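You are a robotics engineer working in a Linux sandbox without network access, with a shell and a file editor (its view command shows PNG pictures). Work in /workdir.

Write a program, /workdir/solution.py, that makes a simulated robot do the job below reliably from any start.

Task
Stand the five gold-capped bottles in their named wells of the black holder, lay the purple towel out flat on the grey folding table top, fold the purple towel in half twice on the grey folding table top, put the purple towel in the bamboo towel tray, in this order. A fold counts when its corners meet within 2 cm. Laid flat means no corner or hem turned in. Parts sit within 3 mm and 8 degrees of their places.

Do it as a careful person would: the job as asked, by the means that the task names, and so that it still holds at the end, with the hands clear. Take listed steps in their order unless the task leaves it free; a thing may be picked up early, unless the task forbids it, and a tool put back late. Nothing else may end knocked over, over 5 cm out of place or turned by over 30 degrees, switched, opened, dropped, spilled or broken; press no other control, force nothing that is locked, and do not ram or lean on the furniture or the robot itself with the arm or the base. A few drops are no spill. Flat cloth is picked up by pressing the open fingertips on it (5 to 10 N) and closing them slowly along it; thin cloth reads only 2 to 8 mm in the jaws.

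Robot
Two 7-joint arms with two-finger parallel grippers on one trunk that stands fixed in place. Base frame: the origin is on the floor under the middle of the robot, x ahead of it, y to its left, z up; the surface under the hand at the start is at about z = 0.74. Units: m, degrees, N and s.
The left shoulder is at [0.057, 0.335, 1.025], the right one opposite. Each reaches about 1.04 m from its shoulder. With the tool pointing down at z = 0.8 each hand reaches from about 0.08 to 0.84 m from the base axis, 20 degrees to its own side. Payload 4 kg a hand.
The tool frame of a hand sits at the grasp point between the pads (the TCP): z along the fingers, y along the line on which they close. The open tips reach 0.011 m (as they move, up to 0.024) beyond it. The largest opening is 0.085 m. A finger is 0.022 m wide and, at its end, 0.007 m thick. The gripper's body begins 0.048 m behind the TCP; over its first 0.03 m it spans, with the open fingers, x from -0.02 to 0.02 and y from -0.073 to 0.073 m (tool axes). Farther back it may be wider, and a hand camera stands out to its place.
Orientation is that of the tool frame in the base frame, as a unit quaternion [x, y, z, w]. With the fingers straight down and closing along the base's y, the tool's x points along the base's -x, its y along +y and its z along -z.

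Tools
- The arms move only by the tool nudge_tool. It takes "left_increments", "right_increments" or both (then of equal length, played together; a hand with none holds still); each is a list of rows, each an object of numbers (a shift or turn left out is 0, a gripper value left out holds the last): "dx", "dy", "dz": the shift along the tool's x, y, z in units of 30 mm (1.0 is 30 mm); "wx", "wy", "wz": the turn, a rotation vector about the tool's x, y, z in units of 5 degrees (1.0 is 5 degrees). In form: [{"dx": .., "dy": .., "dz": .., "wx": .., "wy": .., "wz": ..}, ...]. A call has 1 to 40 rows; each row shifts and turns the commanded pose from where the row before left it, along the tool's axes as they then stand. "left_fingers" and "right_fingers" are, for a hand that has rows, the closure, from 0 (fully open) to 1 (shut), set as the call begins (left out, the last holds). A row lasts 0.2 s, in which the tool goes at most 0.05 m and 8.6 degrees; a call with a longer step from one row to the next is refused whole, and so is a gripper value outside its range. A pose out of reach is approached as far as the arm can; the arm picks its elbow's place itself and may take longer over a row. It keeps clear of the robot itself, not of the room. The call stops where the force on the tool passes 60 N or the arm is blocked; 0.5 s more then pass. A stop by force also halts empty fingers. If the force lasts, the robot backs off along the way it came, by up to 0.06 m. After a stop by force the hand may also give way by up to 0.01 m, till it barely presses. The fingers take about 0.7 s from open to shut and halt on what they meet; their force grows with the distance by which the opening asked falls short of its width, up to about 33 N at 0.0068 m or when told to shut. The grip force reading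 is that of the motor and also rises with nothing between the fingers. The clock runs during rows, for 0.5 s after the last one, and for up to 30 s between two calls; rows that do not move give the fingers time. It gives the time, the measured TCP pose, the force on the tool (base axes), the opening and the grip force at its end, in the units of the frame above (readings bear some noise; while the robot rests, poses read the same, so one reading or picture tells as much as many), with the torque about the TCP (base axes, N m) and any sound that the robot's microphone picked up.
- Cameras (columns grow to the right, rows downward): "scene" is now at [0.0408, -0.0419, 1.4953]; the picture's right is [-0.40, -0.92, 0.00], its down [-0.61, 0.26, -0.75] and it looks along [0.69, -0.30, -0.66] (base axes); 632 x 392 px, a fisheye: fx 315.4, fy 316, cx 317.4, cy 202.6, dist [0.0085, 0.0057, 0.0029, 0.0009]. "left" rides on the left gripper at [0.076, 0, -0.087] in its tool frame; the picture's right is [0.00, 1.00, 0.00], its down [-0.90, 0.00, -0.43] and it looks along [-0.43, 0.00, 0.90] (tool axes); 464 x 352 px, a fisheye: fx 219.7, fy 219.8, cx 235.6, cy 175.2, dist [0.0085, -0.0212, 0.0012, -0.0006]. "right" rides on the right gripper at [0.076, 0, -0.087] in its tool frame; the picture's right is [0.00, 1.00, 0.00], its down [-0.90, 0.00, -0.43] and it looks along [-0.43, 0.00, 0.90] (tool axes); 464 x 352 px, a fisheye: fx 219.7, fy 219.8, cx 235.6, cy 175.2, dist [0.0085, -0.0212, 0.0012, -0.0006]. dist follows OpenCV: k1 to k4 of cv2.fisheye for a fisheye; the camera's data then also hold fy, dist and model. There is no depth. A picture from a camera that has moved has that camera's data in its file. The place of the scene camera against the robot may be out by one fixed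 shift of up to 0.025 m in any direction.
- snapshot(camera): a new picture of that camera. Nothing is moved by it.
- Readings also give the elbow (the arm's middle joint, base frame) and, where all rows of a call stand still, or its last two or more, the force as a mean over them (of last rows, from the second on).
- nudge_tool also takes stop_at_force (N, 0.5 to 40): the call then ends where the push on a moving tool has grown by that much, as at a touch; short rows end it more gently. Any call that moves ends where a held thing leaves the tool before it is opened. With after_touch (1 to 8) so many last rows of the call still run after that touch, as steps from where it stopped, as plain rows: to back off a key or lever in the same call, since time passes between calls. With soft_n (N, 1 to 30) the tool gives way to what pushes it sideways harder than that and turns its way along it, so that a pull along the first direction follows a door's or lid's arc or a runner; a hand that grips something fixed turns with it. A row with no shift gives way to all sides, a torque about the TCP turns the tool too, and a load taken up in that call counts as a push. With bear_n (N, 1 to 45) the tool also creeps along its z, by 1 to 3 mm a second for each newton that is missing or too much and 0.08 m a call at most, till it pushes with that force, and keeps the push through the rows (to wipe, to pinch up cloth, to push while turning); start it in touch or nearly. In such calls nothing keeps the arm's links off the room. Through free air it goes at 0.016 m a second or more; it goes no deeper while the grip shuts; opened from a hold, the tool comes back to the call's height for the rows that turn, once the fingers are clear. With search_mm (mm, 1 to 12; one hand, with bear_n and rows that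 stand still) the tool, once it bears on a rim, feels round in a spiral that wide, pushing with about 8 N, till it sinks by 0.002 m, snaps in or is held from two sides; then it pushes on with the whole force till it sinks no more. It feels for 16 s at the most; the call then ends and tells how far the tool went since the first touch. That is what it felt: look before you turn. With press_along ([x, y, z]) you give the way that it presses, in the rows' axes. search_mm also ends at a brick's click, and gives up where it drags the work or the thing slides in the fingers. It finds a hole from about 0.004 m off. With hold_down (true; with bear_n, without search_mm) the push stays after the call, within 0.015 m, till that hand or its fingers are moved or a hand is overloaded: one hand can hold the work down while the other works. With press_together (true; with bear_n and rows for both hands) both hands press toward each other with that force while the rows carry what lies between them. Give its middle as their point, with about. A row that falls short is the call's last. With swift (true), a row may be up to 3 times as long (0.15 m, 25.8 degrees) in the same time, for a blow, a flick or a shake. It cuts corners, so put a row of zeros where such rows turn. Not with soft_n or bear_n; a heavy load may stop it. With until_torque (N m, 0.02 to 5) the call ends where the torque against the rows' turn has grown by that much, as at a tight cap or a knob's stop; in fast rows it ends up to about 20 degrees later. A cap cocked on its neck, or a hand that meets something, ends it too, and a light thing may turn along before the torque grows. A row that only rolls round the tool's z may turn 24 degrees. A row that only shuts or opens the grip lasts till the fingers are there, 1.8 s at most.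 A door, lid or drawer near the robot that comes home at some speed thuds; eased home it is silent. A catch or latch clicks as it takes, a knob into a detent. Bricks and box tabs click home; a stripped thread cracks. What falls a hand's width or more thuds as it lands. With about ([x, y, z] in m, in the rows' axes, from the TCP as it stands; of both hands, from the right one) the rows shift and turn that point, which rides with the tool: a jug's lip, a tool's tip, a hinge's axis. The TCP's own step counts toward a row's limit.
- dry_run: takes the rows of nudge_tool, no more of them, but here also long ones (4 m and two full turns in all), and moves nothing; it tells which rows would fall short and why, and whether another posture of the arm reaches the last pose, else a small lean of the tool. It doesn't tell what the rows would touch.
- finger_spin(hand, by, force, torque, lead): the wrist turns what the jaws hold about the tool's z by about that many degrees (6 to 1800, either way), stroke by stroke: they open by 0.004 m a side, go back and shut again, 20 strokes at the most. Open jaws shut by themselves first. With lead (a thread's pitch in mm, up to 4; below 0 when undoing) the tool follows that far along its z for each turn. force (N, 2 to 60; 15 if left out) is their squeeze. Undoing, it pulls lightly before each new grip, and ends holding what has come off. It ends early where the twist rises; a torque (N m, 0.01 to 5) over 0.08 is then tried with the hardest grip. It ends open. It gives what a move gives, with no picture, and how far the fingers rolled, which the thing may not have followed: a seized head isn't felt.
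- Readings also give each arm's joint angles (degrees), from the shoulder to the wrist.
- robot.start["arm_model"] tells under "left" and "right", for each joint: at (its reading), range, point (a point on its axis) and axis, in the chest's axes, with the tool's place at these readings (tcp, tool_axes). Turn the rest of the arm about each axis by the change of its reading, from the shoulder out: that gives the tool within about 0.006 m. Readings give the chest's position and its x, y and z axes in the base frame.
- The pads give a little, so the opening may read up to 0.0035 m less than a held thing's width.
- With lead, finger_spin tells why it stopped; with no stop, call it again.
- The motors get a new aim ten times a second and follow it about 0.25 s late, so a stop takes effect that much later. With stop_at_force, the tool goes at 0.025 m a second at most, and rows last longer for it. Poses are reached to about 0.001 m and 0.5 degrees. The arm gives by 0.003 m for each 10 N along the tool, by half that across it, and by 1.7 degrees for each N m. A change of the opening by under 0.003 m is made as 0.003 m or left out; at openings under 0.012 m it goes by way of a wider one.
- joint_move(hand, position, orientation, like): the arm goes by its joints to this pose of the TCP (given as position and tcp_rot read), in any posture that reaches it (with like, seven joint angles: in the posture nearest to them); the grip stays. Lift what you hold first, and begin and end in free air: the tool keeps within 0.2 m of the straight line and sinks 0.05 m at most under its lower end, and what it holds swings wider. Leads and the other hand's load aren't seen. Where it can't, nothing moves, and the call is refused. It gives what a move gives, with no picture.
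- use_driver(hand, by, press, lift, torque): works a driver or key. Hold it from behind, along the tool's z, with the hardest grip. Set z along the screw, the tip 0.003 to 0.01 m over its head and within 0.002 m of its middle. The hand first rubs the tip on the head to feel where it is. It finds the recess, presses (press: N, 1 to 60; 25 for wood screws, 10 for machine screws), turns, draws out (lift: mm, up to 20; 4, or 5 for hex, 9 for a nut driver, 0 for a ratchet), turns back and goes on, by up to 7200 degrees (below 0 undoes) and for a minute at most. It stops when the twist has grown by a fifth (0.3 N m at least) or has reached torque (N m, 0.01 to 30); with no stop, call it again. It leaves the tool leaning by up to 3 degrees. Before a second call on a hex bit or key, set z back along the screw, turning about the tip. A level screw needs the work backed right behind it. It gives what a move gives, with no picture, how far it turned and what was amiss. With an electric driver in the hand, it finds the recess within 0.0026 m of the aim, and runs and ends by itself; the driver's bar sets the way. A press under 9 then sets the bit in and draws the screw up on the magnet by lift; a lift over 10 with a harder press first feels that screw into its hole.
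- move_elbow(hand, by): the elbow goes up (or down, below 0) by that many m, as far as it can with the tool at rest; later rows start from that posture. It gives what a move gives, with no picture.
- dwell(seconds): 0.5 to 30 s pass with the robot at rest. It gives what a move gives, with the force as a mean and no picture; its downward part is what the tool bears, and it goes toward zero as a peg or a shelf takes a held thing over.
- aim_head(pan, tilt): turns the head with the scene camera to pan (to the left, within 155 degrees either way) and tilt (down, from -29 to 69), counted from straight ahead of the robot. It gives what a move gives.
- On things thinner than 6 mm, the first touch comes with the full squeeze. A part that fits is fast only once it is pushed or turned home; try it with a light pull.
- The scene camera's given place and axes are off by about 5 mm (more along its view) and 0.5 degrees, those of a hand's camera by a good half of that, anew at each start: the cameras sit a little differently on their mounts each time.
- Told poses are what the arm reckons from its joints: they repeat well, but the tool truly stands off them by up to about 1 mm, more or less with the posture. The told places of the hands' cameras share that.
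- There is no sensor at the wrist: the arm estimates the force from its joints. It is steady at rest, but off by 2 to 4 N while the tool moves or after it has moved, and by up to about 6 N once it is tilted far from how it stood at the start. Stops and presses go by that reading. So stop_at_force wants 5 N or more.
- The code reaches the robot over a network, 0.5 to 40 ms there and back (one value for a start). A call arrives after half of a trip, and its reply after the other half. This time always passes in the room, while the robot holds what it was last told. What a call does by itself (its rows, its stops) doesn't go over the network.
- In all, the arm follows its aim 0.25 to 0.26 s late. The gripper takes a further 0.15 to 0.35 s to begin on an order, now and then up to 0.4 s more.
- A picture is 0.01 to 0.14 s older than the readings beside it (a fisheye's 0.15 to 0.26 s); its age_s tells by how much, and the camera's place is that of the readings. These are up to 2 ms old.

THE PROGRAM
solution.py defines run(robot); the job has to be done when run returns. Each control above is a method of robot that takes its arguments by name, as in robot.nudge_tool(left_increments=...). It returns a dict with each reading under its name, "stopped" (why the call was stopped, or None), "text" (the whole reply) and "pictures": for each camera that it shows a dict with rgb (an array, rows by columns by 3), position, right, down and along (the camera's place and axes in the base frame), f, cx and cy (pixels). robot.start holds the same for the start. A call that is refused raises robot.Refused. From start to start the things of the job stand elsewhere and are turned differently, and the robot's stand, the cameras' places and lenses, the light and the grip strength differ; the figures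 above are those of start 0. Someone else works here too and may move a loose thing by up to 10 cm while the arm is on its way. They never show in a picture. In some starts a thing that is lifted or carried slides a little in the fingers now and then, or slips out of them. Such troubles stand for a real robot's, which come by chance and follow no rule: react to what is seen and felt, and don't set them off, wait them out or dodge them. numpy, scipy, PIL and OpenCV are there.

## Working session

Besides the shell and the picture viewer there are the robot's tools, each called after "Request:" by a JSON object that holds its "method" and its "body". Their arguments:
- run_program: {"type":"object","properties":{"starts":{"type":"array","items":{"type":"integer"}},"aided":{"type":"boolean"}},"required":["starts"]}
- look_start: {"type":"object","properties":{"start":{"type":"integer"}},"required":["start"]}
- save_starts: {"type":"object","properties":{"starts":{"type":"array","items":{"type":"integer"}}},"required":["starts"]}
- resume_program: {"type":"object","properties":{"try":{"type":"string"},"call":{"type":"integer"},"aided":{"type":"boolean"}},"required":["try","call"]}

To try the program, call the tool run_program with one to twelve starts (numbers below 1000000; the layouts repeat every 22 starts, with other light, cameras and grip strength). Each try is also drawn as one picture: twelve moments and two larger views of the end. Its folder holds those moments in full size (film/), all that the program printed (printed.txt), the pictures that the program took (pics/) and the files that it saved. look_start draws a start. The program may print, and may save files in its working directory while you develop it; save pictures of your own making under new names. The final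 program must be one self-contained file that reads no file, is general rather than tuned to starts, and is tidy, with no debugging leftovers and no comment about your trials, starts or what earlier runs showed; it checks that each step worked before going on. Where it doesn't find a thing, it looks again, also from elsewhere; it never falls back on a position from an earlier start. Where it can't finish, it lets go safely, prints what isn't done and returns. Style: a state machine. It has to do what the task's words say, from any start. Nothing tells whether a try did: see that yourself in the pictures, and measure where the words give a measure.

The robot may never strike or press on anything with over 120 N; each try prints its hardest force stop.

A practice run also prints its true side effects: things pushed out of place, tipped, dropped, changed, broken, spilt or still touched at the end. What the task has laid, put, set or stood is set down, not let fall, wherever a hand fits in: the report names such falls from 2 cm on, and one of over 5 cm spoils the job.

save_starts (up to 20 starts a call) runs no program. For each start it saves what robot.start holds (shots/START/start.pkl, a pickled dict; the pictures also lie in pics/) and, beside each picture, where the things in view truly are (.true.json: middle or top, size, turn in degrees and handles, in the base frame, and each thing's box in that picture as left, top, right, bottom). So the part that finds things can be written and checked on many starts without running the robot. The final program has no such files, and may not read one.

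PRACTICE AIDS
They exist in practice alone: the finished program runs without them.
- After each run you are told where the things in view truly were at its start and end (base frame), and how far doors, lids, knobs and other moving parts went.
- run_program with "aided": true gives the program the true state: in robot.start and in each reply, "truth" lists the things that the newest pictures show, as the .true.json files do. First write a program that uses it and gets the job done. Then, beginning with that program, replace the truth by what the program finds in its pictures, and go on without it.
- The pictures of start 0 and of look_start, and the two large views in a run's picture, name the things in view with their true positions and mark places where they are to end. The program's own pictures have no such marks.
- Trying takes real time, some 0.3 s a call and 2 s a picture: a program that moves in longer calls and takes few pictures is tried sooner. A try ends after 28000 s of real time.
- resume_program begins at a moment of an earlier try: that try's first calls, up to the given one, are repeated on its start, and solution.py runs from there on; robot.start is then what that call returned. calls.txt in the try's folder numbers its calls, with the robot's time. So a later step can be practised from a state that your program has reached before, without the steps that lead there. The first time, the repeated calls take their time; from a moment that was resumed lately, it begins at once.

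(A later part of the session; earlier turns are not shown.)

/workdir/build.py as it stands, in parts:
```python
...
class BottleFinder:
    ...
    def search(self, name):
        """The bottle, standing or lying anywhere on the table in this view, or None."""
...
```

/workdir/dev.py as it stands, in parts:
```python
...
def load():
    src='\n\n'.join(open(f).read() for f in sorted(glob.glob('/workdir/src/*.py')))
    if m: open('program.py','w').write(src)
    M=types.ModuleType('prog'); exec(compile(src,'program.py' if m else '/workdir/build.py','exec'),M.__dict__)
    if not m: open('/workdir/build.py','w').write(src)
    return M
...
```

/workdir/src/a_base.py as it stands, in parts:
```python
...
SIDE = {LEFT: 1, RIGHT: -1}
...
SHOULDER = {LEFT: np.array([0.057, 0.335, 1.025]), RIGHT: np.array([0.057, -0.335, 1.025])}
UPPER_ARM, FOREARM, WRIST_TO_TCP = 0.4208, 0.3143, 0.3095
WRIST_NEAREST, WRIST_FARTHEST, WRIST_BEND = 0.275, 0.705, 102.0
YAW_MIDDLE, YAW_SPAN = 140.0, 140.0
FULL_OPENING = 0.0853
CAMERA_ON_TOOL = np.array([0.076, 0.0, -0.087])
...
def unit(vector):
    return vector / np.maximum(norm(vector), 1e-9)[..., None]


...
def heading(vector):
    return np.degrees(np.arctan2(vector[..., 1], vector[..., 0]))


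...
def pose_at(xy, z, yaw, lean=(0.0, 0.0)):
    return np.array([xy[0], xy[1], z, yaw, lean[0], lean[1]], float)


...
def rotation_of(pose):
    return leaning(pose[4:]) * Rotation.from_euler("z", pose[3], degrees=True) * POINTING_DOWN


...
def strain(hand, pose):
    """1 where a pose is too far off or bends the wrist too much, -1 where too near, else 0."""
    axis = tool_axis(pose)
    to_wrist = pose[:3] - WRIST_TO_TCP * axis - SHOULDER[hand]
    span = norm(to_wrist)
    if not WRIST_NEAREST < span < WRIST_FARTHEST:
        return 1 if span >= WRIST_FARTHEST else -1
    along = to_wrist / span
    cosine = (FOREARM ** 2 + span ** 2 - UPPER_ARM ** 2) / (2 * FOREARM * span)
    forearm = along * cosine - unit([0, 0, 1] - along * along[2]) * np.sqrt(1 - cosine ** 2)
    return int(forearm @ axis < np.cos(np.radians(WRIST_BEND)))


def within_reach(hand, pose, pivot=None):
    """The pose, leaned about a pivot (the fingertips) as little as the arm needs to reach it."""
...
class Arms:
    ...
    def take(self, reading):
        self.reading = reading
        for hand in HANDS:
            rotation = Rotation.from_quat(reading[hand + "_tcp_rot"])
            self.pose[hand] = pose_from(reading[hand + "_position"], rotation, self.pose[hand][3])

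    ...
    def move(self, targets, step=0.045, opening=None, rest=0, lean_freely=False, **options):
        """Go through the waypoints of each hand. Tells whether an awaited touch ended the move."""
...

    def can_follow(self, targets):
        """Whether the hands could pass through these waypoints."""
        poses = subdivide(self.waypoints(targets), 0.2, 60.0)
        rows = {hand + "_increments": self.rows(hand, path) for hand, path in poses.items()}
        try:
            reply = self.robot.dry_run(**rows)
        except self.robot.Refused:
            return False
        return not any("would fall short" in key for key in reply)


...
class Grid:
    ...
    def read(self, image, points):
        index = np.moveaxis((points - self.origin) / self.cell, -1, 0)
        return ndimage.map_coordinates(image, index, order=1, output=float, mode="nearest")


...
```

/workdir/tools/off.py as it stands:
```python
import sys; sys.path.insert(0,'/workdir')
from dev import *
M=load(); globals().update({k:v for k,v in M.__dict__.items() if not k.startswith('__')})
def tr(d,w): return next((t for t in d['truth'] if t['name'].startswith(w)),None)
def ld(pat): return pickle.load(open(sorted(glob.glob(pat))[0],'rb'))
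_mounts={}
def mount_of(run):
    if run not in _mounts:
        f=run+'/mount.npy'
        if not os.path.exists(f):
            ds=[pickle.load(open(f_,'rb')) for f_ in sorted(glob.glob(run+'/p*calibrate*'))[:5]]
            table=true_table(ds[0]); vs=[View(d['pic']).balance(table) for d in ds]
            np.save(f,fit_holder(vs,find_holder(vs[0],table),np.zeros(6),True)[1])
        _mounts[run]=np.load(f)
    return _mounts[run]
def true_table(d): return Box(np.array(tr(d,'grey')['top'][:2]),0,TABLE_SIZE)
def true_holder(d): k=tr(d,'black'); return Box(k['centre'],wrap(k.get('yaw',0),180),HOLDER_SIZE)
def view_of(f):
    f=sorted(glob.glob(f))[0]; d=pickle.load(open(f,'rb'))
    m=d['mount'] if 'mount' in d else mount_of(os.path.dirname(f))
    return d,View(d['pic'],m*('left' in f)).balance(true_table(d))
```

```bash
cd /workdir && cat tools/fs.py; for s in 244 245 254 257 242; do python tools/fs.py 028_start$s fold_once; done 2>&1 | cut -c1-260
```

```text
"""fs.py run: corner positions through the folds, ordered A(far-left) B(near-left) C(near-right) D(far-right)"""
import sys,glob,re,numpy as np,itertools
def corners(l):
    m=re.search(r'(\[\[[-\d, \[\]]+\]\])\s*(top|$)',l); return np.array(eval(m.group(1))) if m else None
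for d in sorted(glob.glob(f'/workdir/runs/{sys.argv[1]}*')):
    st=''; order=None; prev=None; rows=[]
    for l in open(d+'/log.txt'):
        l=l.rstrip(); m=re.match(r'\[(\d+) t=.*\] > (\w+)',l)
        if m:
            st=m.group(2); k=0
            if st=='fold_once':
                c=prev[:,:2]-prev[:,:2].mean(0); order=[int(np.argmax(c@w)) for w in((1,1),(-1,1),(-1,-1),(1,-1))]
                print('==',d.split('/')[-1],m.group(1),order,'flat',str(prev[order].tolist()).replace(' ',''))
            continue
        if 'seen cover' in l:
            if order and st.startswith('check'): print('     ',' '.join(l.replace(', ',',').split()[:7]))
            continue
        c=corners(l) if '[[' in l else None
        if c is None: continue
        prev=c
        if order and (st.startswith('check') or (st in('fold_once','fold_twice','stow') and len(sys.argv)>2 and re.search(sys.argv[2],st))):
            P=c[order]; s=str(P.tolist()).replace(' ','')
            if st=='check_first_fold': print('   f1',s,'B-A',(P[1]-P[0])[:2],'C-D',(P[2]-P[3])[:2])
            elif st.startswith('check'): print('   f2' if 'second' in st else '   tr',s,'rel',str((P-P[0])[1:,:2].tolist()).replace(' ',''),'worst',round(max(np.hypot(*(a-b)[:2]) for a,b in itertools.combinations(P,2))))
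            else: print('       ',l.split('[[')[0].strip(),s)
== 028_start244 35 [0, 3, 2, 1] flat [[155,161,3],[-162,156,3],[-166,-154,3],[146,-152,8]]
        [36] l [-156,143,52] y44 l[-4,-9] w41.7 F[2,2,1] r [-157,-146,51] y-46 l[3,3] w42.9 F[1,0,0] [[155,161,3],[-162,156,3],[-166,-154,3],[146,-152,8]]
        [37] l [-157,143,9] y44 l[-4,-9] w41.7 F[2,1,-1] r [-156,-145,7] y-46 l[3,3] w42.9 F[0,0,1] [[155,161,3],[-162,156,3],[-166,-154,3],[146,-152,8]]
        [38] l [-156,141,1] y44 l[-4,-9] w42.0 F[2,3,7] r [-156,-145,0] y-46 l[3,3] w43.2 F[0,0,4] [[155,161,3],[-161,155,3],[-166,-154,3],[146,-152,8]]
        [39] l [-151,134,2] y44 l[-4,-9] w42.0 F[0,2,5] r [-149,-139,0] y-46 l[3,3] w43.2 F[-2,-2,6] [[155,161,3],[-157,149,3],[-158,-148,3],[146,-152,8]]
        [40] l [-150,133,3] y44 l[-3,-10] w21.3 F[-1,3,6] r [-148,-138,2] y-45 l[3,3] w19.2 F[0,3,8] [[155,161,3],[-151,144,3],[-152,-143,4],[146,-152,8]]
        [41] l [-144,127,3] y44 l[-3,-9] w21.3 F[-2,2,8] r [-142,-132,2] y-45 l[3,3] w19.2 F[0,0,6] [[155,161,3],[-145,137,3],[-147,-137,3],[146,-152,8]]
        [42] l [-142,125,3] y44 l[-3,-10] w3.9 F[0,1,7] r [-141,-132,2] y-45 l[3,3] w3.3 F[0,0,9] [[155,161,3],[-139,130,3],[-141,-132,4],[146,-152,8]]
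        [43] l [-144,127,9] y44 l[-3,-9] w3.6 F[0,0,-1] r [-143,-132,11] y-45 l[3,3] w3.3 F[1,1,0] [[155,161,3],[-140,132,10],[-143,-132,13],[145,-152,8]]
        [44] l [127,148,19] y134 l[6,-7] w3.6 F[1,-4,0] r [113,-123,21] y-136 l[0,0] w2.4 F[1,3,3] [[156,160,3],[122,151,19],[114,-122,23],[145,-152,8]]
        [45] l [127,149,18] y135 l[6,-7] w39.6 F[0,0,-1] r [113,-123,21] y-136 l[0,0] w40.5 F[2,0,0] [[154,159,3],[137,150,20],[120,-141,45],[146,-153,8]]
        [46] l [157,163,59] y134 l[8,-8] w39.6 F[0,-1,-2] r [141,-140,58] y-136 l[0,0] w40.5 F[1,0,0] [[154,159,3],[164,145,13],[183,-142,3],[147,-153,3]]
   f1 [[154,159,3],[164,145,13],[183,-142,3],[147,-153,3]] B-A [ 10 -14] C-D [36 11]
      seen cover 0.474 box [84,4] [147,317] 4.5
   f2 [[154,157,3],[169,141,7],[168,159,10],[134,158,22]] rel [[15,-16],[14,2],[-20,1]] worst 39
      seen cover 0.251 box [86,85] [162,162] -10.4
   tr [[-74,433,8],[-68,443,11],[-64,478,8],[-72,451,25]] rel [[6,10],[10,45],[2,18]] worst 46
      seen cover 0.193 box [-113,406] [133,127] 12.9
== 028_start245 35 [0, 3, 2, 1] flat [[164,157,3],[-149,154,3],[-151,-155,3],[155,-157,14]]
        [36] l [-145,143,53] y45 l[-6,-11] w42.6 F[1,1,0] r [-142,-149,49] y-45 l[3,3] w42.9 F[-2,-1,1] [[164,157,3],[-149,154,3],[-151,-155,3],[155,-157,14]]
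        [37] l [-144,142,9] y45 l[-6,-11] w42.6 F[0,1,1] r [-142,-149,8] y-45 l[3,3] w42.9 F[-1,-2,2] [[164,157,3],[-149,154,3],[-151,-155,3],[155,-157,14]]
        [38] l [-145,140,2] y45 l[-6,-11] w42.6 F[-1,2,5] r [-142,-148,3] y-45 l[3,3] w42.9 F[-1,0,2] [[164,157,3],[-149,154,3],[-151,-155,3],[155,-157,14]]
        [39] l [-139,134,2] y45 l[-6,-11] w42.9 F[-3,4,6] r [-135,-142,1] y-45 l[3,3] w42.9 F[-1,-1,0] [[164,157,3],[-145,148,3],[-145,-152,3],[155,-157,14]]
        [40] l [-136,132,4] y45 l[-5,-12] w19.8 F[0,2,7] r [-134,-141,3] y-45 l[3,3] w21.3 F[-2,1,7] [[164,157,3],[-138,141,3],[-139,-147,3],[155,-157,14]]
        [41] l [-132,126,3] y45 l[-6,-11] w20.5 F[-2,4,7] r [-129,-136,2] y-45 l[3,3] w21.3 F[-1,-4,7] [[164,157,3],[-132,135,3],[-134,-141,3],[155,-157,14]]
        [42] l [-130,125,5] y45 l[-5,-12] w4.2 F[1,1,6] r [-128,-135,3] y-45 l[3,3] w3.4 F[-1,-1,7] [[165,156,3],[-127,130,4],[-128,-135,4],[153,-158,14]]
        [43] l [-132,127,12] y45 l[-6,-12] w4.2 F[0,1,0] r [-128,-135,12] y-45 l[3,3] w3.4 F[0,-1,2] [[165,156,3],[-129,132,11],[-128,-136,13],[153,-158,14]]
        [44] l [137,143,21] y135 l[9,-8] w3.4 F[-1,-2,1] r [125,-130,20] y-135 l[0,0] w2.7 F[0,2,4] [[163,156,3],[133,146,20],[124,-129,21],[152,-156,16]]
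        [45] l [138,145,21] y135 l[9,-8] w39.5 F[0,1,0] r [124,-132,20] y-135 l[0,0] w39.9 F[-1,-1,1] [[162,155,3],[133,130,49],[133,-144,43],[153,-157,14]]
        [46] l [169,159,61] y135 l[10,-9] w39.5 F[0,-1,-1] r [153,-147,60] y-135 l[0,0] w39.9 F[-2,0,1] [[164,155,3],[175,152,19],[184,-150,10],[156,-159,9]]
   f1 [[164,155,3],[175,152,19],[184,-150,10],[156,-159,9]] B-A [11 -3] C-D [28  9]
      seen cover 0.508 box [100,-2] [158,320] 0.7
   f2 [[164,154,3],[178,155,8],[183,164,12],[158,152,21]] rel [[14,1],[19,10],[-6,-2]] worst 28
      seen cover 0.27 box [103,85] [164,166] 0.4
   tr [[-101,414,8],[-89,418,14],[-74,418,9],[-93,410,27]] rel [[12,4],[27,4],[8,-4]] worst 27
      seen cover 0.258 box [-150,344] [170,156] 10.4
== 028_start254 35 [0, 3, 2, 1] flat [[156,156,3],[-159,158,3],[-167,-151,3],[142,-156,10]]
        [36] l [-155,144,52] y43 l[-4,-9] w42.4 F[0,1,-1] r [-158,-144,49] y-47 l[3,3] w40.4 F[1,-2,0] [[156,156,3],[-159,158,3],[-167,-151,3],[142,-156,10]]
        [37] l [-153,144,10] y43 l[-4,-9] w42.4 F[2,0,0] r [-159,-144,8] y-47 l[3,3] w40.4 F[1,0,0] [[156,156,3],[-159,158,3],[-167,-151,3],[142,-156,10]]
        [38] l [-153,143,2] y43 l[-4,-9] w42.8 F[1,1,7] r [-157,-144,0] y-47 l[3,3] w40.4 F[0,0,7] [[156,156,3],[-160,157,3],[-167,-151,3],[142,-156,10]]
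        [39] l [-148,137,1] y43 l[-4,-9] w43.2 F[-1,3,8] r [-152,-138,0] y-47 l[3,2] w41.3 F[-2,-3,6] [[156,156,3],[-156,152,3],[-163,-148,3],[142,-156,10]]
        [40] l [-145,133,3] y43 l[-3,-10] w19.2 F[3,-1,7] r [-149,-137,2] y-46 l[4,3] w21.6 F[2,1,8] [[156,156,3],[-147,141,3],[-155,-142,4],[142,-156,10]]
        [41] l [-141,129,3] y43 l[-4,-10] w19.9 F[-1,2,8] r [-145,-131,2] y-47 l[3,3] w21.6 F[-2,-2,5] [[156,156,3],[-142,136,3],[-150,-136,3],[142,-156,10]]
        [42] l [-139,128,4] y43 l[-4,-10] w4.0 F[1,1,6] r [-142,-130,3] y-47 l[4,3] w3.6 F[2,0,7] [[156,156,3],[-138,131,4],[-143,-130,5],[142,-156,10]]
        [43] l [-140,129,11] y43 l[-4,-10] w4.0 F[0,2,-2] r [-144,-131,13] y-47 l[3,3] w3.6 F[-1,1,0] [[156,156,3],[-138,133,11],[-145,-130,14],[142,-156,10]]
        [44] l [129,144,20] y133 l[6,-6] w4.0 F[1,-1,2] r [111,-129,20] y-137 l[0,0] w2.9 F[0,1,2] [[157,157,3],[126,145,20],[111,-126,21],[140,-157,10]]
        [45] l [129,145,20] y133 l[6,-6] w40.0 F[1,0,0] r [111,-129,20] y-137 l[0,0] w39.6 F[-1,0,0] [[158,156,3],[108,152,43],[113,-117,44],[139,-156,10]]
        [46] l [159,158,60] y133 l[9,-9] w40.0 F[0,1,-1] r [140,-145,59] y-137 l[0,0] w39.6 F[1,-1,0] [[158,156,3],[95,165,13],[97,-146,15],[140,-156,9]]
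   f1 [[158,156,3],[95,165,13],[97,-146,15],[140,-156,10]] B-A [-63   9] C-D [-43  10]
      seen cover 0.446 box [83,5] [141,321] -2.6
   f2 [[158,156,3],[93,166,12],[118,190,12],[162,168,20]] rel [[-65,10],[-40,34],[4,12]] worst 69
      seen cover 0.247 box [90,103] [146,172] -1.1
   tr [[-33,409,8],[-92,410,11],[-52,431,21],[-23,414,32]] rel [[-59,1],[-19,22],[10,5]] worst 69
      seen cover 0.236 box [-95,347] [147,162] 0.9
== 028_start257 35 [0, 3, 2, 1] flat [[167,150,3],[-147,156,3],[-154,-154,3],[152,-161,14]]
        [36] l [-144,142,53] y43 l[-8,-13] w42.3 F[0,-1,-1] r [-145,-140,50] y-47 l[3,3] w42.8 F[1,1,0] [[167,150,3],[-147,156,3],[-154,-154,3],[152,-161,14]]
        [37] l [-144,142,11] y43 l[-8,-13] w42.3 F[-1,-1,0] r [-144,-142,7] y-47 l[3,3] w42.8 F[0,0,1] [[167,150,3],[-147,156,3],[-154,-154,3],[152,-161,14]]
        [38] l [-144,139,3] y43 l[-8,-13] w43.2 F[1,3,7] r [-144,-141,0] y-47 l[3,3] w43.2 F[1,1,7] [[167,150,3],[-146,156,3],[-154,-154,3],[152,-161,14]]
        [39] l [-140,133,3] y43 l[-8,-13] w43.7 F[-3,4,8] r [-138,-136,0] y-47 l[3,3] w41.2 F[-1,-2,5] [[167,150,3],[-143,150,3],[-148,-150,3],[152,-161,14]]
        [40] l [-137,130,4] y43 l[-8,-13] w21.2 F[0,0,7] r [-135,-134,2] y-47 l[4,3] w21.2 F[0,1,9] [[167,150,3],[-136,142,3],[-139,-142,3],[152,-161,14]]
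        [41] l [-134,125,4] y43 l[-8,-13] w22.3 F[-3,3,10] r [-130,-129,1] y-47 l[3,3] w22.1 F[0,0,5] [[167,150,3],[-132,136,3],[-134,-136,3],[152,-161,14]]
        [42] l [-131,124,5] y43 l[-8,-13] w4.4 F[-2,1,8] r [-129,-128,3] y-47 l[4,3] w6.0 F[3,0,7] [[167,150,3],[-126,130,4],[-128,-132,5],[152,-161,14]]
        [43] l [-132,125,13] y43 l[-8,-13] w4.4 F[-2,0,-1] r [-130,-129,12] y-47 l[3,3] w5.5 F[0,1,-2] [[167,150,3],[-126,132,12],[-129,-132,14],[152,-161,14]]
        [44] l [139,138,20] y133 l[10,-11] w3.9 F[0,-3,0] r [120,-133,20] y-137 l[0,0] w5.5 F[1,1,0] [[172,150,3],[133,142,19],[118,-134,22],[149,-161,14]]
        [45] l [139,138,20] y133 l[10,-11] w40.0 F[-1,-1,-1] r [120,-134,19] y-137 l[0,0] w40.5 F[0,2,-1] [[172,150,3],[145,152,34],[123,-138,35],[148,-161,14]]
        [46] l [169,152,60] y133 l[11,-11] w40.0 F[-2,-2,-1] r [149,-150,60] y-137 l[0,0] w40.5 F[0,0,0] [[172,150,3],[156,160,24],[141,-145,19],[148,-161,14]]
   f1 [[172,150,3],[156,160,24],[141,-145,19],[148,-161,14]] B-A [-16  10] C-D [-7 16]
      seen cover 0.5 box [84,3] [156,325] -3.7
   f2 [[174,150,3],[162,164,10],[186,156,3],[186,154,21]] rel [[-12,14],[12,6],[12,4]] worst 26
      seen cover 0.273 box [96,91] [166,168] -5.4
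   tr [[-5,426,8],[-24,446,12],[3,438,8],[16,424,13]] rel [[-19,20],[8,12],[21,-2]] worst 46
      seen cover 0.273 box [-85,375] [170,164] -12.7
== 028_start242 53 [3, 0, 1, 2] flat [[164,166,6],[-149,158,15],[-146,-153,5],[167,-149,7]]
        [54] l [-147,142,54] y45 l[-9,-16] w42.0 F[0,1,-1] r [-140,-145,49] y-45 l[3,3] w42.3 F[0,0,2] [[164,166,6],[-149,158,15],[-146,-153,5],[167,-149,7]]
        [55] l [-148,145,12] y45 l[-10,-16] w42.0 F[1,1,-1] r [-140,-145,8] y-44 l[3,3] w42.3 F[0,0,3] [[164,166,6],[-149,158,15],[-146,-153,5],[167,-149,7]]
        [56] l [-149,141,4] y46 l[-10,-16] w42.3 F[1,4,7] r [-140,-145,3] y-44 l[3,3] w42.3 F[0,-1,2] [[164,166,6],[-146,154,17],[-147,-152,6],[167,-149,7]]
        [57] l [-144,135,4] y45 l[-10,-16] w42.3 F[-3,4,5] r [-133,-138,1] y-44 l[3,3] w42.3 F[-1,-1,1] [[164,166,6],[-136,144,22],[-142,-147,6],[167,-149,6]]
        [58] l [-141,133,6] y45 l[-9,-16] w18.9 F[3,0,6] r [-132,-138,2] y-44 l[3,3] w20.6 F[-2,1,7] [[164,166,6],[-136,144,21],[-137,-144,7],[167,-149,7]]
        [59] l [-136,127,6] y45 l[-10,-15] w19.2 F[-1,3,6] r [-126,-132,1] y-44 l[3,3] w21.3 F[-2,-2,4] [[163,166,6],[-127,132,18],[-131,-138,6],[167,-149,7]]
        [60] l [-134,126,7] y45 l[-10,-16] w4.6 F[0,2,6] r [-125,-131,3] y-44 l[3,3] w3.2 F[0,0,7] [[164,166,6],[-129,134,23],[-125,-132,8],[167,-149,7]]
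        [61] l [-136,129,13] y45 l[-10,-15] w3.8 F[0,1,-1] r [-126,-131,12] y-44 l[3,3] w3.2 F[-1,-1,1] [[162,168,6],[-130,136,29],[-127,-132,17],[167,-149,6]]
        [62] l [138,152,20] y135 l[13,-13] w3.8 F[-1,-1,0] r [132,-124,20] y-134 l[0,0] w3.2 F[1,1,2] [[160,166,6],[131,160,36],[133,-122,25],[163,-150,7]]
        [63] l [138,152,20] y136 l[13,-13] w39.9 F[1,1,-1] r [132,-124,20] y-135 l[0,0] w39.9 F[0,0,2] [[160,166,6],[150,164,29],[150,-126,39],[163,-150,7]]
        [64] l [168,167,60] y136 l[14,-13] w39.9 F[0,1,0] r [163,-139,60] y-135 l[0,0] w39.9 F[1,-1,0] [[160,166,5],[157,170,10],[163,-142,18],[163,-150,6]]
   f1 [[160,166,5],[157,170,10],[163,-142,18],[163,-150,6]] B-A [-3  4] C-D [0 8]
      seen cover 0.504 box [86,6] [156,323] 0.6
   f2 [[161,166,4],[157,168,9],[169,179,5],[170,170,18]] rel [[-4,2],[8,13],[9,4]] worst 16
      seen cover 0.282 box [91,100] [169,169] -0.5
   tr [[12,486,11],[12,454,14],[30,464,9],[33,452,27]] rel [[0,-32],[18,-22],[21,-34]] worst 40
      seen cover 0.25 box [-51,406] [164,155] -10.3
```

```bash
cd /workdir && python - <<'E'
import pickle,numpy as np
from PIL import Image
d='runs/028_start243/'
ims=[Image.open(d+'film/'+f).convert('RGB') for f in ('06_28s.png','07_35s.png')]
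print(ims[0].size)
w,h=ims[0].size
o=Image.new('RGB',(2*w,h)); [o.paste(im,(i*w,0)) for i,im in enumerate(ims)]; o.save('v/a.png')
for s in (243,242,244,245,247,248,250,251,254,257):
    import glob
    f=glob.glob(f'runs/028_start{s}/p015*')[0]
    p=pickle.load(open(f,'rb')); r=p['r']; print(s,r['left_position'],r['left_joint angles'],r['left_elbow'])
    f=sorted(glob.glob(f'runs/028_start{s}/p01[67]*'))
    if f: p=pickle.load(open(f[0],'rb')); r=p['r']; print('   ',r['left_position'],r['left_joint angles'],r['left_elbow'])
s=pickle.load(open(glob.glob('shots/*/start.pkl')[0],'rb'))
for j in s['arm_model']['left']['joints'] if 'joints' in s['arm_model']['left'] else s['arm_model']['left'].items(): print(j)
E
```

```text
(640, 400)
243 [0.3597, 0.3786, 1.0197] [91.1, -20.4, 81.7, 111.7, 21.3, 72.5, 23.4] [0.0739, 0.4709, 1.4209]
242 [0.3599, 0.326, 1.0217] [-17.8, 1.7, -19.0, 109.7, 0.8, 68.9, 38.5] [0.0679, 0.3389, 1.445]
    [0.6339, -0.0172, 1.107] [27.8, 42.1, -16.0, 37.0, 16.1, 86.1, -37.0] [0.3111, 0.2041, 1.3381]
244 [0.3605, 0.4318, 1.0201] [-11.5, 3.4, 8.0, 108.1, -0.7, 68.8, 59.9] [0.0841, 0.3402, 1.4449]
    [0.6027, 0.0003, 1.1154] [32.8, 39.3, -1.4, 38.5, 5.2, 90.8, -33.2] [0.2871, 0.1899, 1.3509]
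245 [0.3597, 0.3772, 1.0208] [5.4, 1.2, 15.0, 110.4, -0.4, 68.6, 49.6] [0.071, 0.3351, 1.4449]
    [0.5983, 0.0052, 1.1171] [36.0, 39.0, 9.7, 38.3, -3.3, 92.3, -29.4] [0.278, 0.1782, 1.3511]
247 [0.3595, 0.3251, 1.0186] [-29.5, 1.9, -30.8, 110.3, 1.0, 67.7, 38.3] [0.066, 0.3411, 1.4448]
    [0.6495, 0.0108, 1.1065] [22.1, 43.1, -25.1, 36.7, 22.5, 87.0, -36.8] [0.3271, 0.2278, 1.3339]
248 [0.3599, 0.4291, 1.0201] [-66.5, 6.8, -52.6, 107.2, 5.9, 68.5, 52.0] [0.0711, 0.375, 1.4431]
    [0.6618, 0.0707, 1.1118] [13.7, 44.2, -37.2, 35.9, 31.1, 91.7, -34.6] [0.3441, 0.267, 1.3292]
250 [0.3609, 0.331, 1.0213] [-26.9, 2.1, -27.5, 109.6, 1.3, 68.5, 39.3] [0.068, 0.3408, 1.4451]
    [0.605, -0.0061, 1.1161] [25.9, 42.2, -24.6, 35.3, 21.7, 93.5, -39.4] [0.3149, 0.213, 1.338]
251 [0.3602, 0.3305, 1.0205] [-28.9, 2.1, -29.1, 109.7, 0.9, 68.5, 39.5] [0.0679, 0.3409, 1.4451]
    [0.5971, -0.06, 1.1094] [30.3, 43.2, -25.5, 35.7, 23.9, 89.3, -44.6] [0.3099, 0.1909, 1.3329]
254 [0.3604, 0.3787, 1.0201] [0.2, 1.4, 10.1, 110.2, -0.4, 68.4, 50.3] [0.0711, 0.335, 1.445]
    [0.6133, -0.0184, 1.1119] [34.9, 40.5, 3.1, 37.1, 1.6, 88.7, -32.8] [0.2872, 0.1781, 1.345]
257 [0.3603, 0.3305, 1.0205] [-51.6, 3.7, -53.7, 109.3, 3.5, 68.3, 36.5] [0.068, 0.352, 1.445]
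    [0.6137, -0.0516, 1.1057] [26.4, 44.0, -32.6, 37.1, 29.1, 87.3, -44.8] [0.3221, 0.2069, 1.33]
('at', [-38.59, 34.06, -70.86, 85.59, 32.26, 83.07, 146.9])
('range', [[-175.0, 175.0], [-126.0, 126.0], [-175.0, 175.0], [2.0, 145.0], [-175.0, 175.0], [-117.0, 117.0], [-175.0, 175.0]])
('point', [[0.06, 0.33, -0.1284], [0.0566, 0.3342, 0.0], [0.1448, 0.4127, 0.1743], [0.2343, 0.4814, 0.352], [0.4053, 0.364, 0.3305], [0.4934, 0.3066, 0.3178], [0.4936, 0.3065, 0.1504]])
('axis', [[0.0, 0.0, -1.0], [-0.6237, 0.7817, 0.0], [0.4378, 0.3493, 0.8285], [0.4073, 0.7444, -0.5291], [0.8328, -0.5405, -0.1193], [0.5445, 0.8388, 0.0009], [0.0016, 0.0001, -1.0]])
('slides', [False, False, False, False, False, False, False])
('tcp', [0.4938, 0.3065, 0.0083])
('tool_axes', [[-1.0, -0.0019, -0.0016], [-0.0019, 1.0, 0.0001], [0.0016, 0.0001, -1.0]])
```

View /workdir/v/a.png

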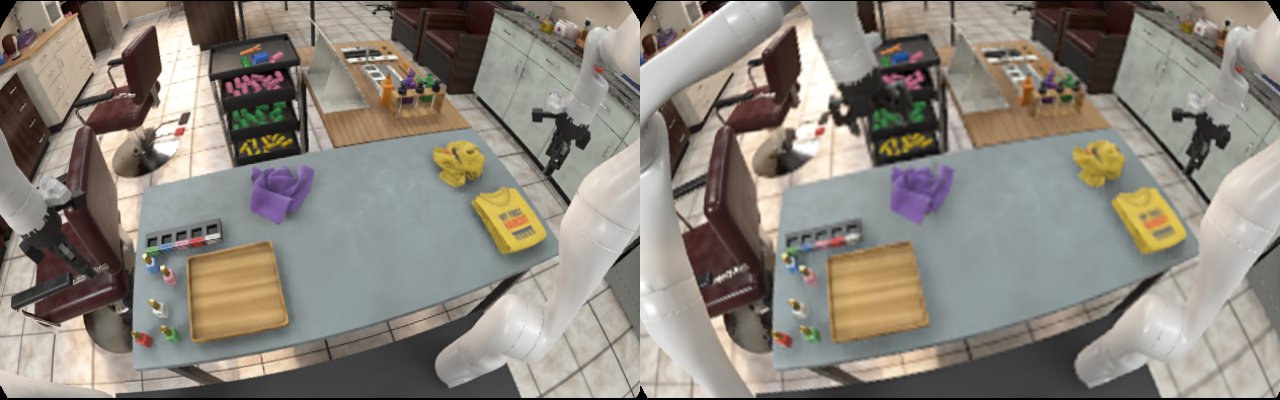

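```bash
cd /workdir && cat tools/cu.py; ls runs/028_start244/*.pkl; f=""; for s in 244 245 254 257; do for st in look_at_towel check_first_fold check_second_fold check_tray; do f="$f $(ls runs/028_start$s/p*_${st}_left.pkl | tail -1)"; done; done; python tools/cu.py v/a.png 100 2 4 $f
```

```text
"""cu.py out half_px zoom cols files: crops round the true corners' mean"""
from off import *
out,h,zoom,cols=sys.argv[1],int(sys.argv[2]),int(sys.argv[3]),int(sys.argv[4]); ims=[]
for f in sys.argv[5:]:
    d=pickle.load(open(f,'rb')); v=View(d['pic'],d.get('mount',np.zeros(6))*f.endswith('left.pkl')); T=np.array(tr(d,'purple')['own_corners'])
    P=v.pixels(T); c=np.round(np.median(P,0)).astype(int)
    im=cv2.copyMakeBorder(v.image[...,::-1].copy(),300,300,300,300,0)[c[1]+300-h:c[1]+300+h,c[0]+300-h:c[0]+300+h]
    im=cv2.resize(im,None,fx=zoom,fy=zoom,interpolation=cv2.INTER_CUBIC)
    for p in P: cv2.circle(im,tuple(((p-c+h+.5)*zoom).astype(int).tolist()),2,(0,255,0),-1)
    cv2.putText(im,f.split('start')[-1][:9],(3,14),0,0.45,(0,0,200),1); ims.append(im)
while len(ims)%cols: ims.append(ims[0]*0)
cv2.imwrite(out,np.vstack([np.hstack(ims[k:k+cols]) for k in range(0,len(ims),cols)]),[cv2.IMWRITE_JPEG_QUALITY,88])
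runs/028_start244/p003_survey_scene.pkl
runs/028_start244/p005_calibrate_left.pkl
runs/028_start244/p007_calibrate_left.pkl
runs/028_start244/p009_calibrate_left.pkl
runs/028_start244/p011_calibrate_left.pkl
runs/028_start244/p013_calibrate_left.pkl
runs/028_start244/p015_find_work_spot_scene.pkl
runs/028_start244/p017_look_at_towel_left.pkl
runs/028_start244/p035_look_at_towel_left.pkl
runs/028_start244/p049_check_first_fold_left.pkl
runs/028_start244/p064_check_second_fold_left.pkl
runs/028_start244/p078_stow_scene.pkl
runs/028_start244/p084_check_tray_left.pkl
```

View /workdir/v/a.png

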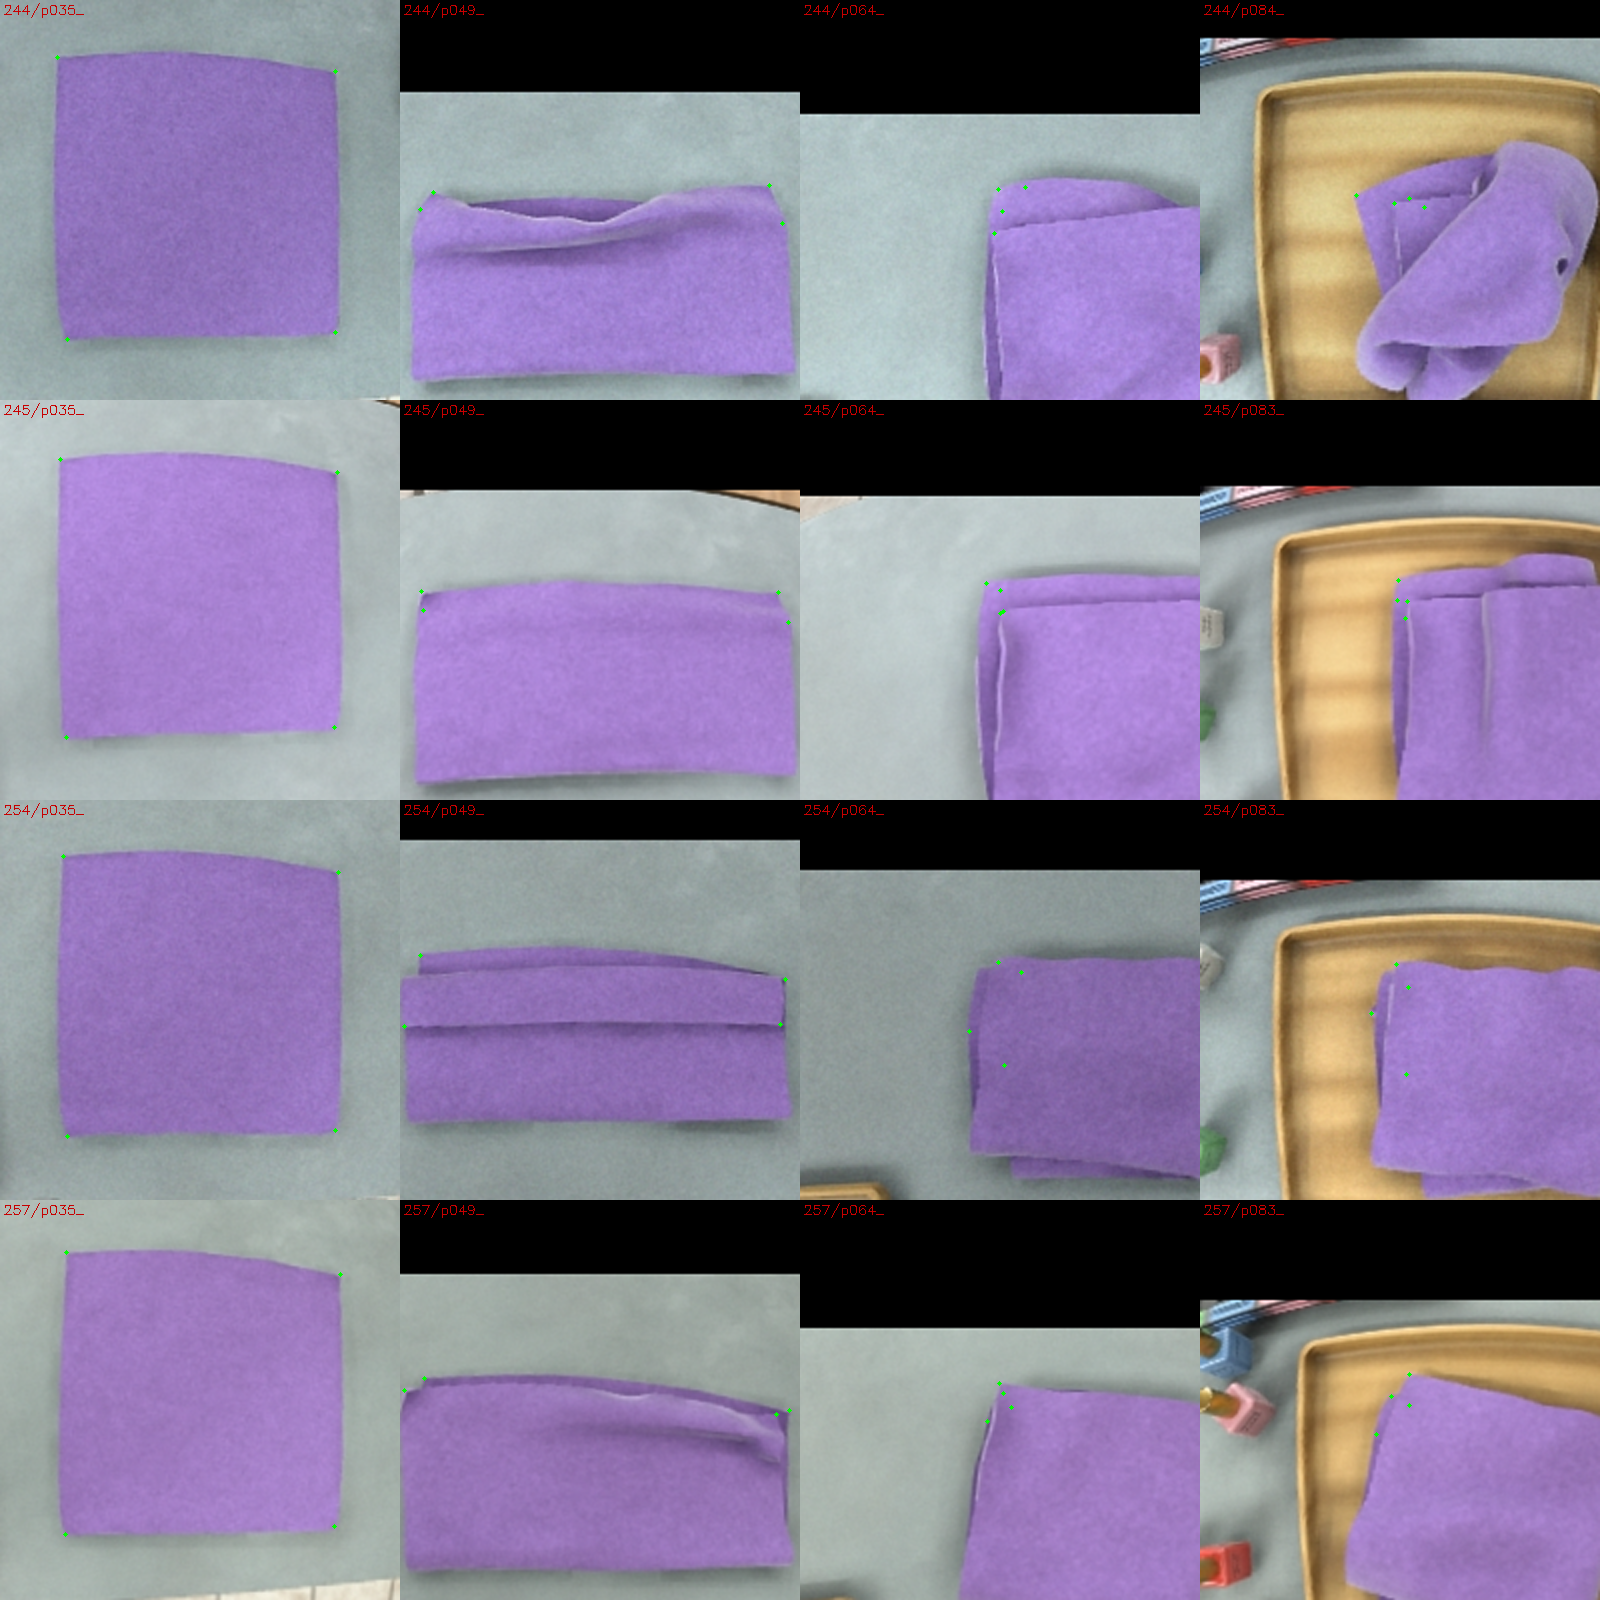

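```bash
cd /workdir && cat > tools/rel.py <<'E'
"""rel.py run state-regex: per call, hand tips and the corners relative to A"""
import sys,glob,re,numpy as np,itertools
def corners(l):
    m=re.search(r'(\[\[[-\d, \[\]]+\]\])\s*(top|$)',l); return np.array(eval(m.group(1))) if m else None
for d in sorted(glob.glob(f'/workdir/runs/{sys.argv[1]}*')):
    st=''; order=None; prev=None
    for l in open(d+'/log.txt'):
        l=l.rstrip(); m=re.match(r'\[(\d+) t=.*\] > (\w+)',l)
        if m:
            st=m.group(2)
            if st=='fold_once':
                c=prev[:,:2]-prev[:,:2].mean(0); order=[int(np.argmax(c@w)) for w in((1,1),(-1,1),(-1,-1),(1,-1))]
                print('==',d.split('/')[-1])
            continue
        if 'seen cover' in l: continue
        c=corners(l) if '[[' in l else None
        if c is None: continue
        prev=c
        if order and re.search(sys.argv[2],st):
            P=c[order]; h=re.findall(r'[lr] (\[[-\d,]+\]) y\S+ \S+ (w[\d.]+)',l)
            print('  ',*[a+b for a,b in h],'A',str(P[0].tolist()).replace(' ',''),str((P-P[0])[1:].tolist()).replace(' ',''))
E
for s in 245 254 247 250; do python tools/rel.py 028_start$s stow; done
```

```text
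== 028_start245
   [-170,643,254]w85.1 A [164,154,3] [[14,1,5],[19,10,9],[-6,-2,18]]
   [102,34,47]w70.3 A [164,154,3] [[14,1,5],[19,10,9],[-6,-2,18]]
   [103,33,5]w70.3 A [164,154,3] [[14,1,5],[19,10,9],[-6,-2,18]]
   [104,34,1]w70.3 A [164,155,3] [[14,0,5],[19,9,9],[-6,-3,18]]
   [104,43,0]w70.7 A [165,160,3] [[14,0,5],[19,9,9],[-6,-2,18]]
   [105,48,5]w45.6 A [164,159,3] [[14,1,5],[20,10,9],[-5,-2,18]]
   [104,52,5]w45.6 A [165,159,3] [[14,1,5],[19,10,9],[-6,-2,18]]
   [104,56,9]w23.9 A [164,158,3] [[14,1,5],[19,10,9],[-6,-2,18]]
   [104,59,9]w23.6 A [164,159,3] [[14,0,5],[20,9,9],[-5,-3,18]]
   [104,62,12]w13.3 A [164,159,3] [[14,1,5],[20,10,9],[-5,-2,18]]
   [103,61,21]w12.9 A [163,159,3] [[14,1,5],[19,9,9],[-5,-2,18]]
   [-149,428,218]w12.9 A [-100,416,97] [[8,20,3],[23,22,6],[5,34,29]]
   [-147,355,31]w12.9 A [-101,414,8] [[12,4,7],[27,4,3],[6,-6,22]]
   [-146,355,34]w49.8 A [-101,414,8] [[12,4,6],[27,4,1],[7,-5,20]]
   [-148,344,87]w49.8 A [-101,414,8] [[12,4,6],[27,4,2],[8,-4,19]]
== 028_start254
   [-174,637,257]w85.2 A [158,156,3] [[-65,10,9],[-40,34,9],[4,12,17]]
   [88,48,46]w70.1 A [158,156,3] [[-65,10,9],[-40,34,9],[4,12,17]]
   [88,48,6]w70.3 A [158,156,3] [[-65,10,9],[-39,34,9],[4,11,19]]
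   [89,50,3]w70.8 A [158,156,3] [[-65,10,9],[-39,34,9],[3,11,20]]
   [89,58,1]w72.0 A [158,156,3] [[-65,10,9],[-39,35,9],[4,12,20]]
   [90,59,7]w48.0 A [159,155,3] [[-66,10,9],[-40,34,9],[2,11,21]]
   [90,66,8]w48.8 A [159,155,3] [[-66,10,9],[-40,34,9],[3,11,21]]
   [91,69,12]w24.8 A [159,155,3] [[-66,10,9],[-40,34,9],[2,12,21]]
   [91,73,13]w24.0 A [159,158,3] [[-66,9,9],[-40,34,8],[3,12,20]]
   [92,75,14]w15.1 A [159,159,3] [[-66,8,9],[-41,33,8],[2,12,22]]
   [90,76,22]w14.9 A [159,159,3] [[-66,9,9],[-41,34,9],[2,13,20]]
   [-99,429,224]w14.9 A [-36,424,98] [[-60,14,21],[-19,21,5],[10,42,40]]
   [-96,348,29]w14.9 A [-35,406,8] [[-57,3,4],[-17,21,15],[7,3,30]]
   [-96,348,31]w49.6 A [-33,409,8] [[-57,3,3],[-16,22,14],[9,5,25]]
   [-97,338,85]w49.6 A [-33,409,8] [[-59,1,3],[-19,22,13],[10,5,24]]
== 028_start247
   [-171,637,254]w85.1 A [163,148,3] [[-3,18,3],[19,14,0],[3,24,13]]
   [41,101,48]w70.0 A [163,148,3] [[-3,18,3],[19,14,0],[3,24,13]]
   [40,102,6]w70.0 A [163,148,3] [[-2,18,3],[19,14,0],[3,24,13]]
   [40,101,2]w70.0 A [164,148,3] [[-3,18,3],[18,14,0],[2,24,13]]
   [50,100,2]w70.0 A [172,148,3] [[-2,18,3],[18,14,0],[4,22,14]]
   [53,101,5]w45.5 A [166,150,3] [[-3,16,3],[20,14,0],[2,22,13]]
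   [59,100,6]w46.1 A [166,150,3] [[-3,16,3],[20,14,0],[2,22,13]]
   [61,100,9]w23.9 A [165,148,3] [[-2,18,3],[19,14,0],[3,22,13]]
   [67,100,10]w23.6 A [172,146,3] [[-3,18,3],[18,14,0],[2,22,14]]
   [70,100,13]w13.7 A [172,146,3] [[-4,18,3],[18,14,0],[2,22,13]]
   [67,99,21]w12.8 A [167,144,3] [[-3,18,3],[19,14,0],[3,24,13]]
   [0,377,217]w12.8 A [0,434,105] [[26,12,19],[29,16,-4],[37,10,17]]
   [-72,377,28]w12.8 A [-27,434,8] [[-10,16,3],[11,22,0],[20,8,0]]
   [-72,378,30]w50.0 A [-25,434,8] [[-12,16,0],[12,24,0],[18,8,0]]
   [-82,376,84]w50.0 A [-26,434,8] [[-11,16,1],[13,24,0],[19,8,0]]
== 028_start250
   [-138,637,257]w85.0 A [156,144,3] [[0,6,4],[11,22,11],[7,18,16]]
   [133,91,49]w69.4 A [156,144,3] [[0,6,4],[11,22,11],[7,18,16]]
   [132,91,6]w69.4 A [156,144,3] [[0,6,4],[11,22,11],[7,18,16]]
   [132,90,0]w69.8 A [156,144,3] [[0,6,4],[11,22,11],[7,18,16]]
   [123,90,-2]w71.0 A [154,144,3] [[0,4,4],[11,22,11],[7,16,16]]
   [122,90,4]w47.2 A [154,142,3] [[0,6,3],[12,20,6],[8,14,12]]
   [115,90,4]w47.2 A [153,138,3] [[0,6,4],[11,20,7],[8,12,14]]
   [113,91,9]w25.0 A [149,130,15] [[-2,10,15],[8,22,25],[-2,16,37]]
   [107,90,9]w24.6 A [144,128,17] [[-3,11,14],[7,22,25],[-3,18,36]]
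   [106,91,14]w14.0 A [135,128,26] [[-1,14,8],[9,24,20],[-1,20,29]]
   [105,91,21]w13.7 A [134,130,31] [[-1,12,9],[10,22,20],[-1,20,29]]
   [-118,374,214]w13.3 A [-92,414,222] [[-3,14,8],[8,26,18],[-2,24,23]]
   [-44,376,28]w13.7 A [-20,420,38] [[-5,12,3],[2,26,11],[-7,22,16]]
   [-43,376,31]w50.3 A [-7,424,43] [[-10,14,-1],[-4,30,6],[-13,24,11]]
   [-36,375,85]w50.3 A [37,424,9] [[-23,14,2],[-8,8,13],[-16,8,31]]
```

```bash
cd /workdir && python - <<'E'
import re
p='src/a_base.py'; s=open(p).read()
s=s.replace('''WRIST_NEAREST, WRIST_FARTHEST, WRIST_BEND = 0.275, 0.705, 102.0
''','''WRIST_NEAREST, WRIST_FARTHEST, WRIST_BEND = 0.275, 0.705, 102.0
ELBOW_NEAREST = 0.07    # ahead of the shoulder; straight above it the first joint spins
''')
s=s.replace('''    return int(forearm @ axis < np.cos(np.radians(WRIST_BEND)))''','''    if (to_wrist - FOREARM * forearm)[:2] @ unit(to_wrist[:2]) < ELBOW_NEAREST:
        return -1
    return int(forearm @ axis < np.cos(np.radians(WRIST_BEND)))''')
s=s.replace('''    def can_follow(self, targets):''','''    def untangle(self, hand):
        """Where the shoulder has wound itself up, go to the same pose in the usual posture."""
        angles, pose = self.reading[hand + "_joint angles"], self.pose[hand]
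        if angles[1] < 0 or max(abs(angles[0]), abs(angles[2]), abs(angles[4])) > 140:
            pose = within_reach(hand, pose_at(pose, max(pose[2], 1.0), pose[3]))
            self.move({hand: pose})
            swing = -heading(pose[:2] - SHOULDER[hand][:2])
            like = [swing, 35.0, 0.0, 75.0, 0.0, 70.0, YAW_MIDDLE - SIDE[hand] * pose[3]]
            self.take(self.robot.joint_move(hand=hand, position=pose[:3].tolist(), like=like,
                                            orientation=rotation_of(pose).as_quat().tolist()))

    def can_follow(self, targets):''')
open(p,'w').write(s)
E
python - <<'E'
import pickle,glob,numpy as np
s=pickle.load(open(glob.glob('/workdir/shots/*/start.pkl')[0],'rb'))
for h in ('left','right'):
    print(h,s[h+'_position'],s[h+'_joint angles'],s['arm_model'][h]['axis'][0],s['arm_model'][h]['axis'][6])
for f in glob.glob('/workdir/runs/028_start24[2457]/p0*_stow_scene.pkl')+glob.glob('/workdir/runs/028_start24[2457]/p015*.pkl'):
    r=pickle.load(open(f,'rb'))['r']; print(r['right_position'],r['right_tcp_rot'],r['right_joint angles'])
E
```

```text
left [0.4939, 0.3067, 1.0332] [-38.6, 34.1, -70.9, 85.6, 32.3, 83.1, 146.9] [0.0, 0.0, -1.0] [0.0016, 0.0001, -1.0]
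right [0.5268, -0.132, 1.0187] [0.9, 33.6, -39.5, 73.0, 20.8, 80.4, 141.2] [0.0, 0.0, 1.0] [-0.0001, -0.0028, 1.0]
[0.4741, 0.2072, 1.0456] [0.381, 0.92, 0.089, 0.037] [56.3, 46.9, 11.2, 36.5, -7.3, 86.1, 85.4]
[0.5265, 0.0649, 0.9807] [0.704, 0.707, 0.051, 0.047] [45.9, 39.7, 6.4, 61.5, 1.0, 72.6, 48.8]
[0.3805, 0.1601, 0.9821] [0.998, 0.002, -0.001, -0.071] [67.7, 36.8, 25.9, 69.3, -21.9, 71.9, -41.1]
[0.3604, -0.7239, 1.0211] [0.94, 0.341, 0.002, 0.001] [-46.9, 26.5, 9.8, 76.6, -4.7, 77.0, 96.7]
[0.3601, -0.6403, 1.0196] [0.939, 0.343, 0.001, -0.001] [-16.6, 21.0, 42.0, 90.3, -14.5, 74.4, 100.8]
[0.3599, -0.7249, 1.0193] [0.94, 0.342, 0.0, 0.001] [-43.0, 26.9, 16.2, 77.0, -7.5, 77.1, 99.1]
[0.3598, -0.6708, 1.0192] [0.94, 0.341, 0.002, -0.001] [-48.7, 21.2, 0.3, 85.1, -0.3, 73.7, 89.0]
[0.3609, -0.7238, 1.0195] [0.94, 0.342, -0.001, -0.004] [-59.3, 27.7, -10.7, 75.6, 5.0, 77.7, 88.7]
```

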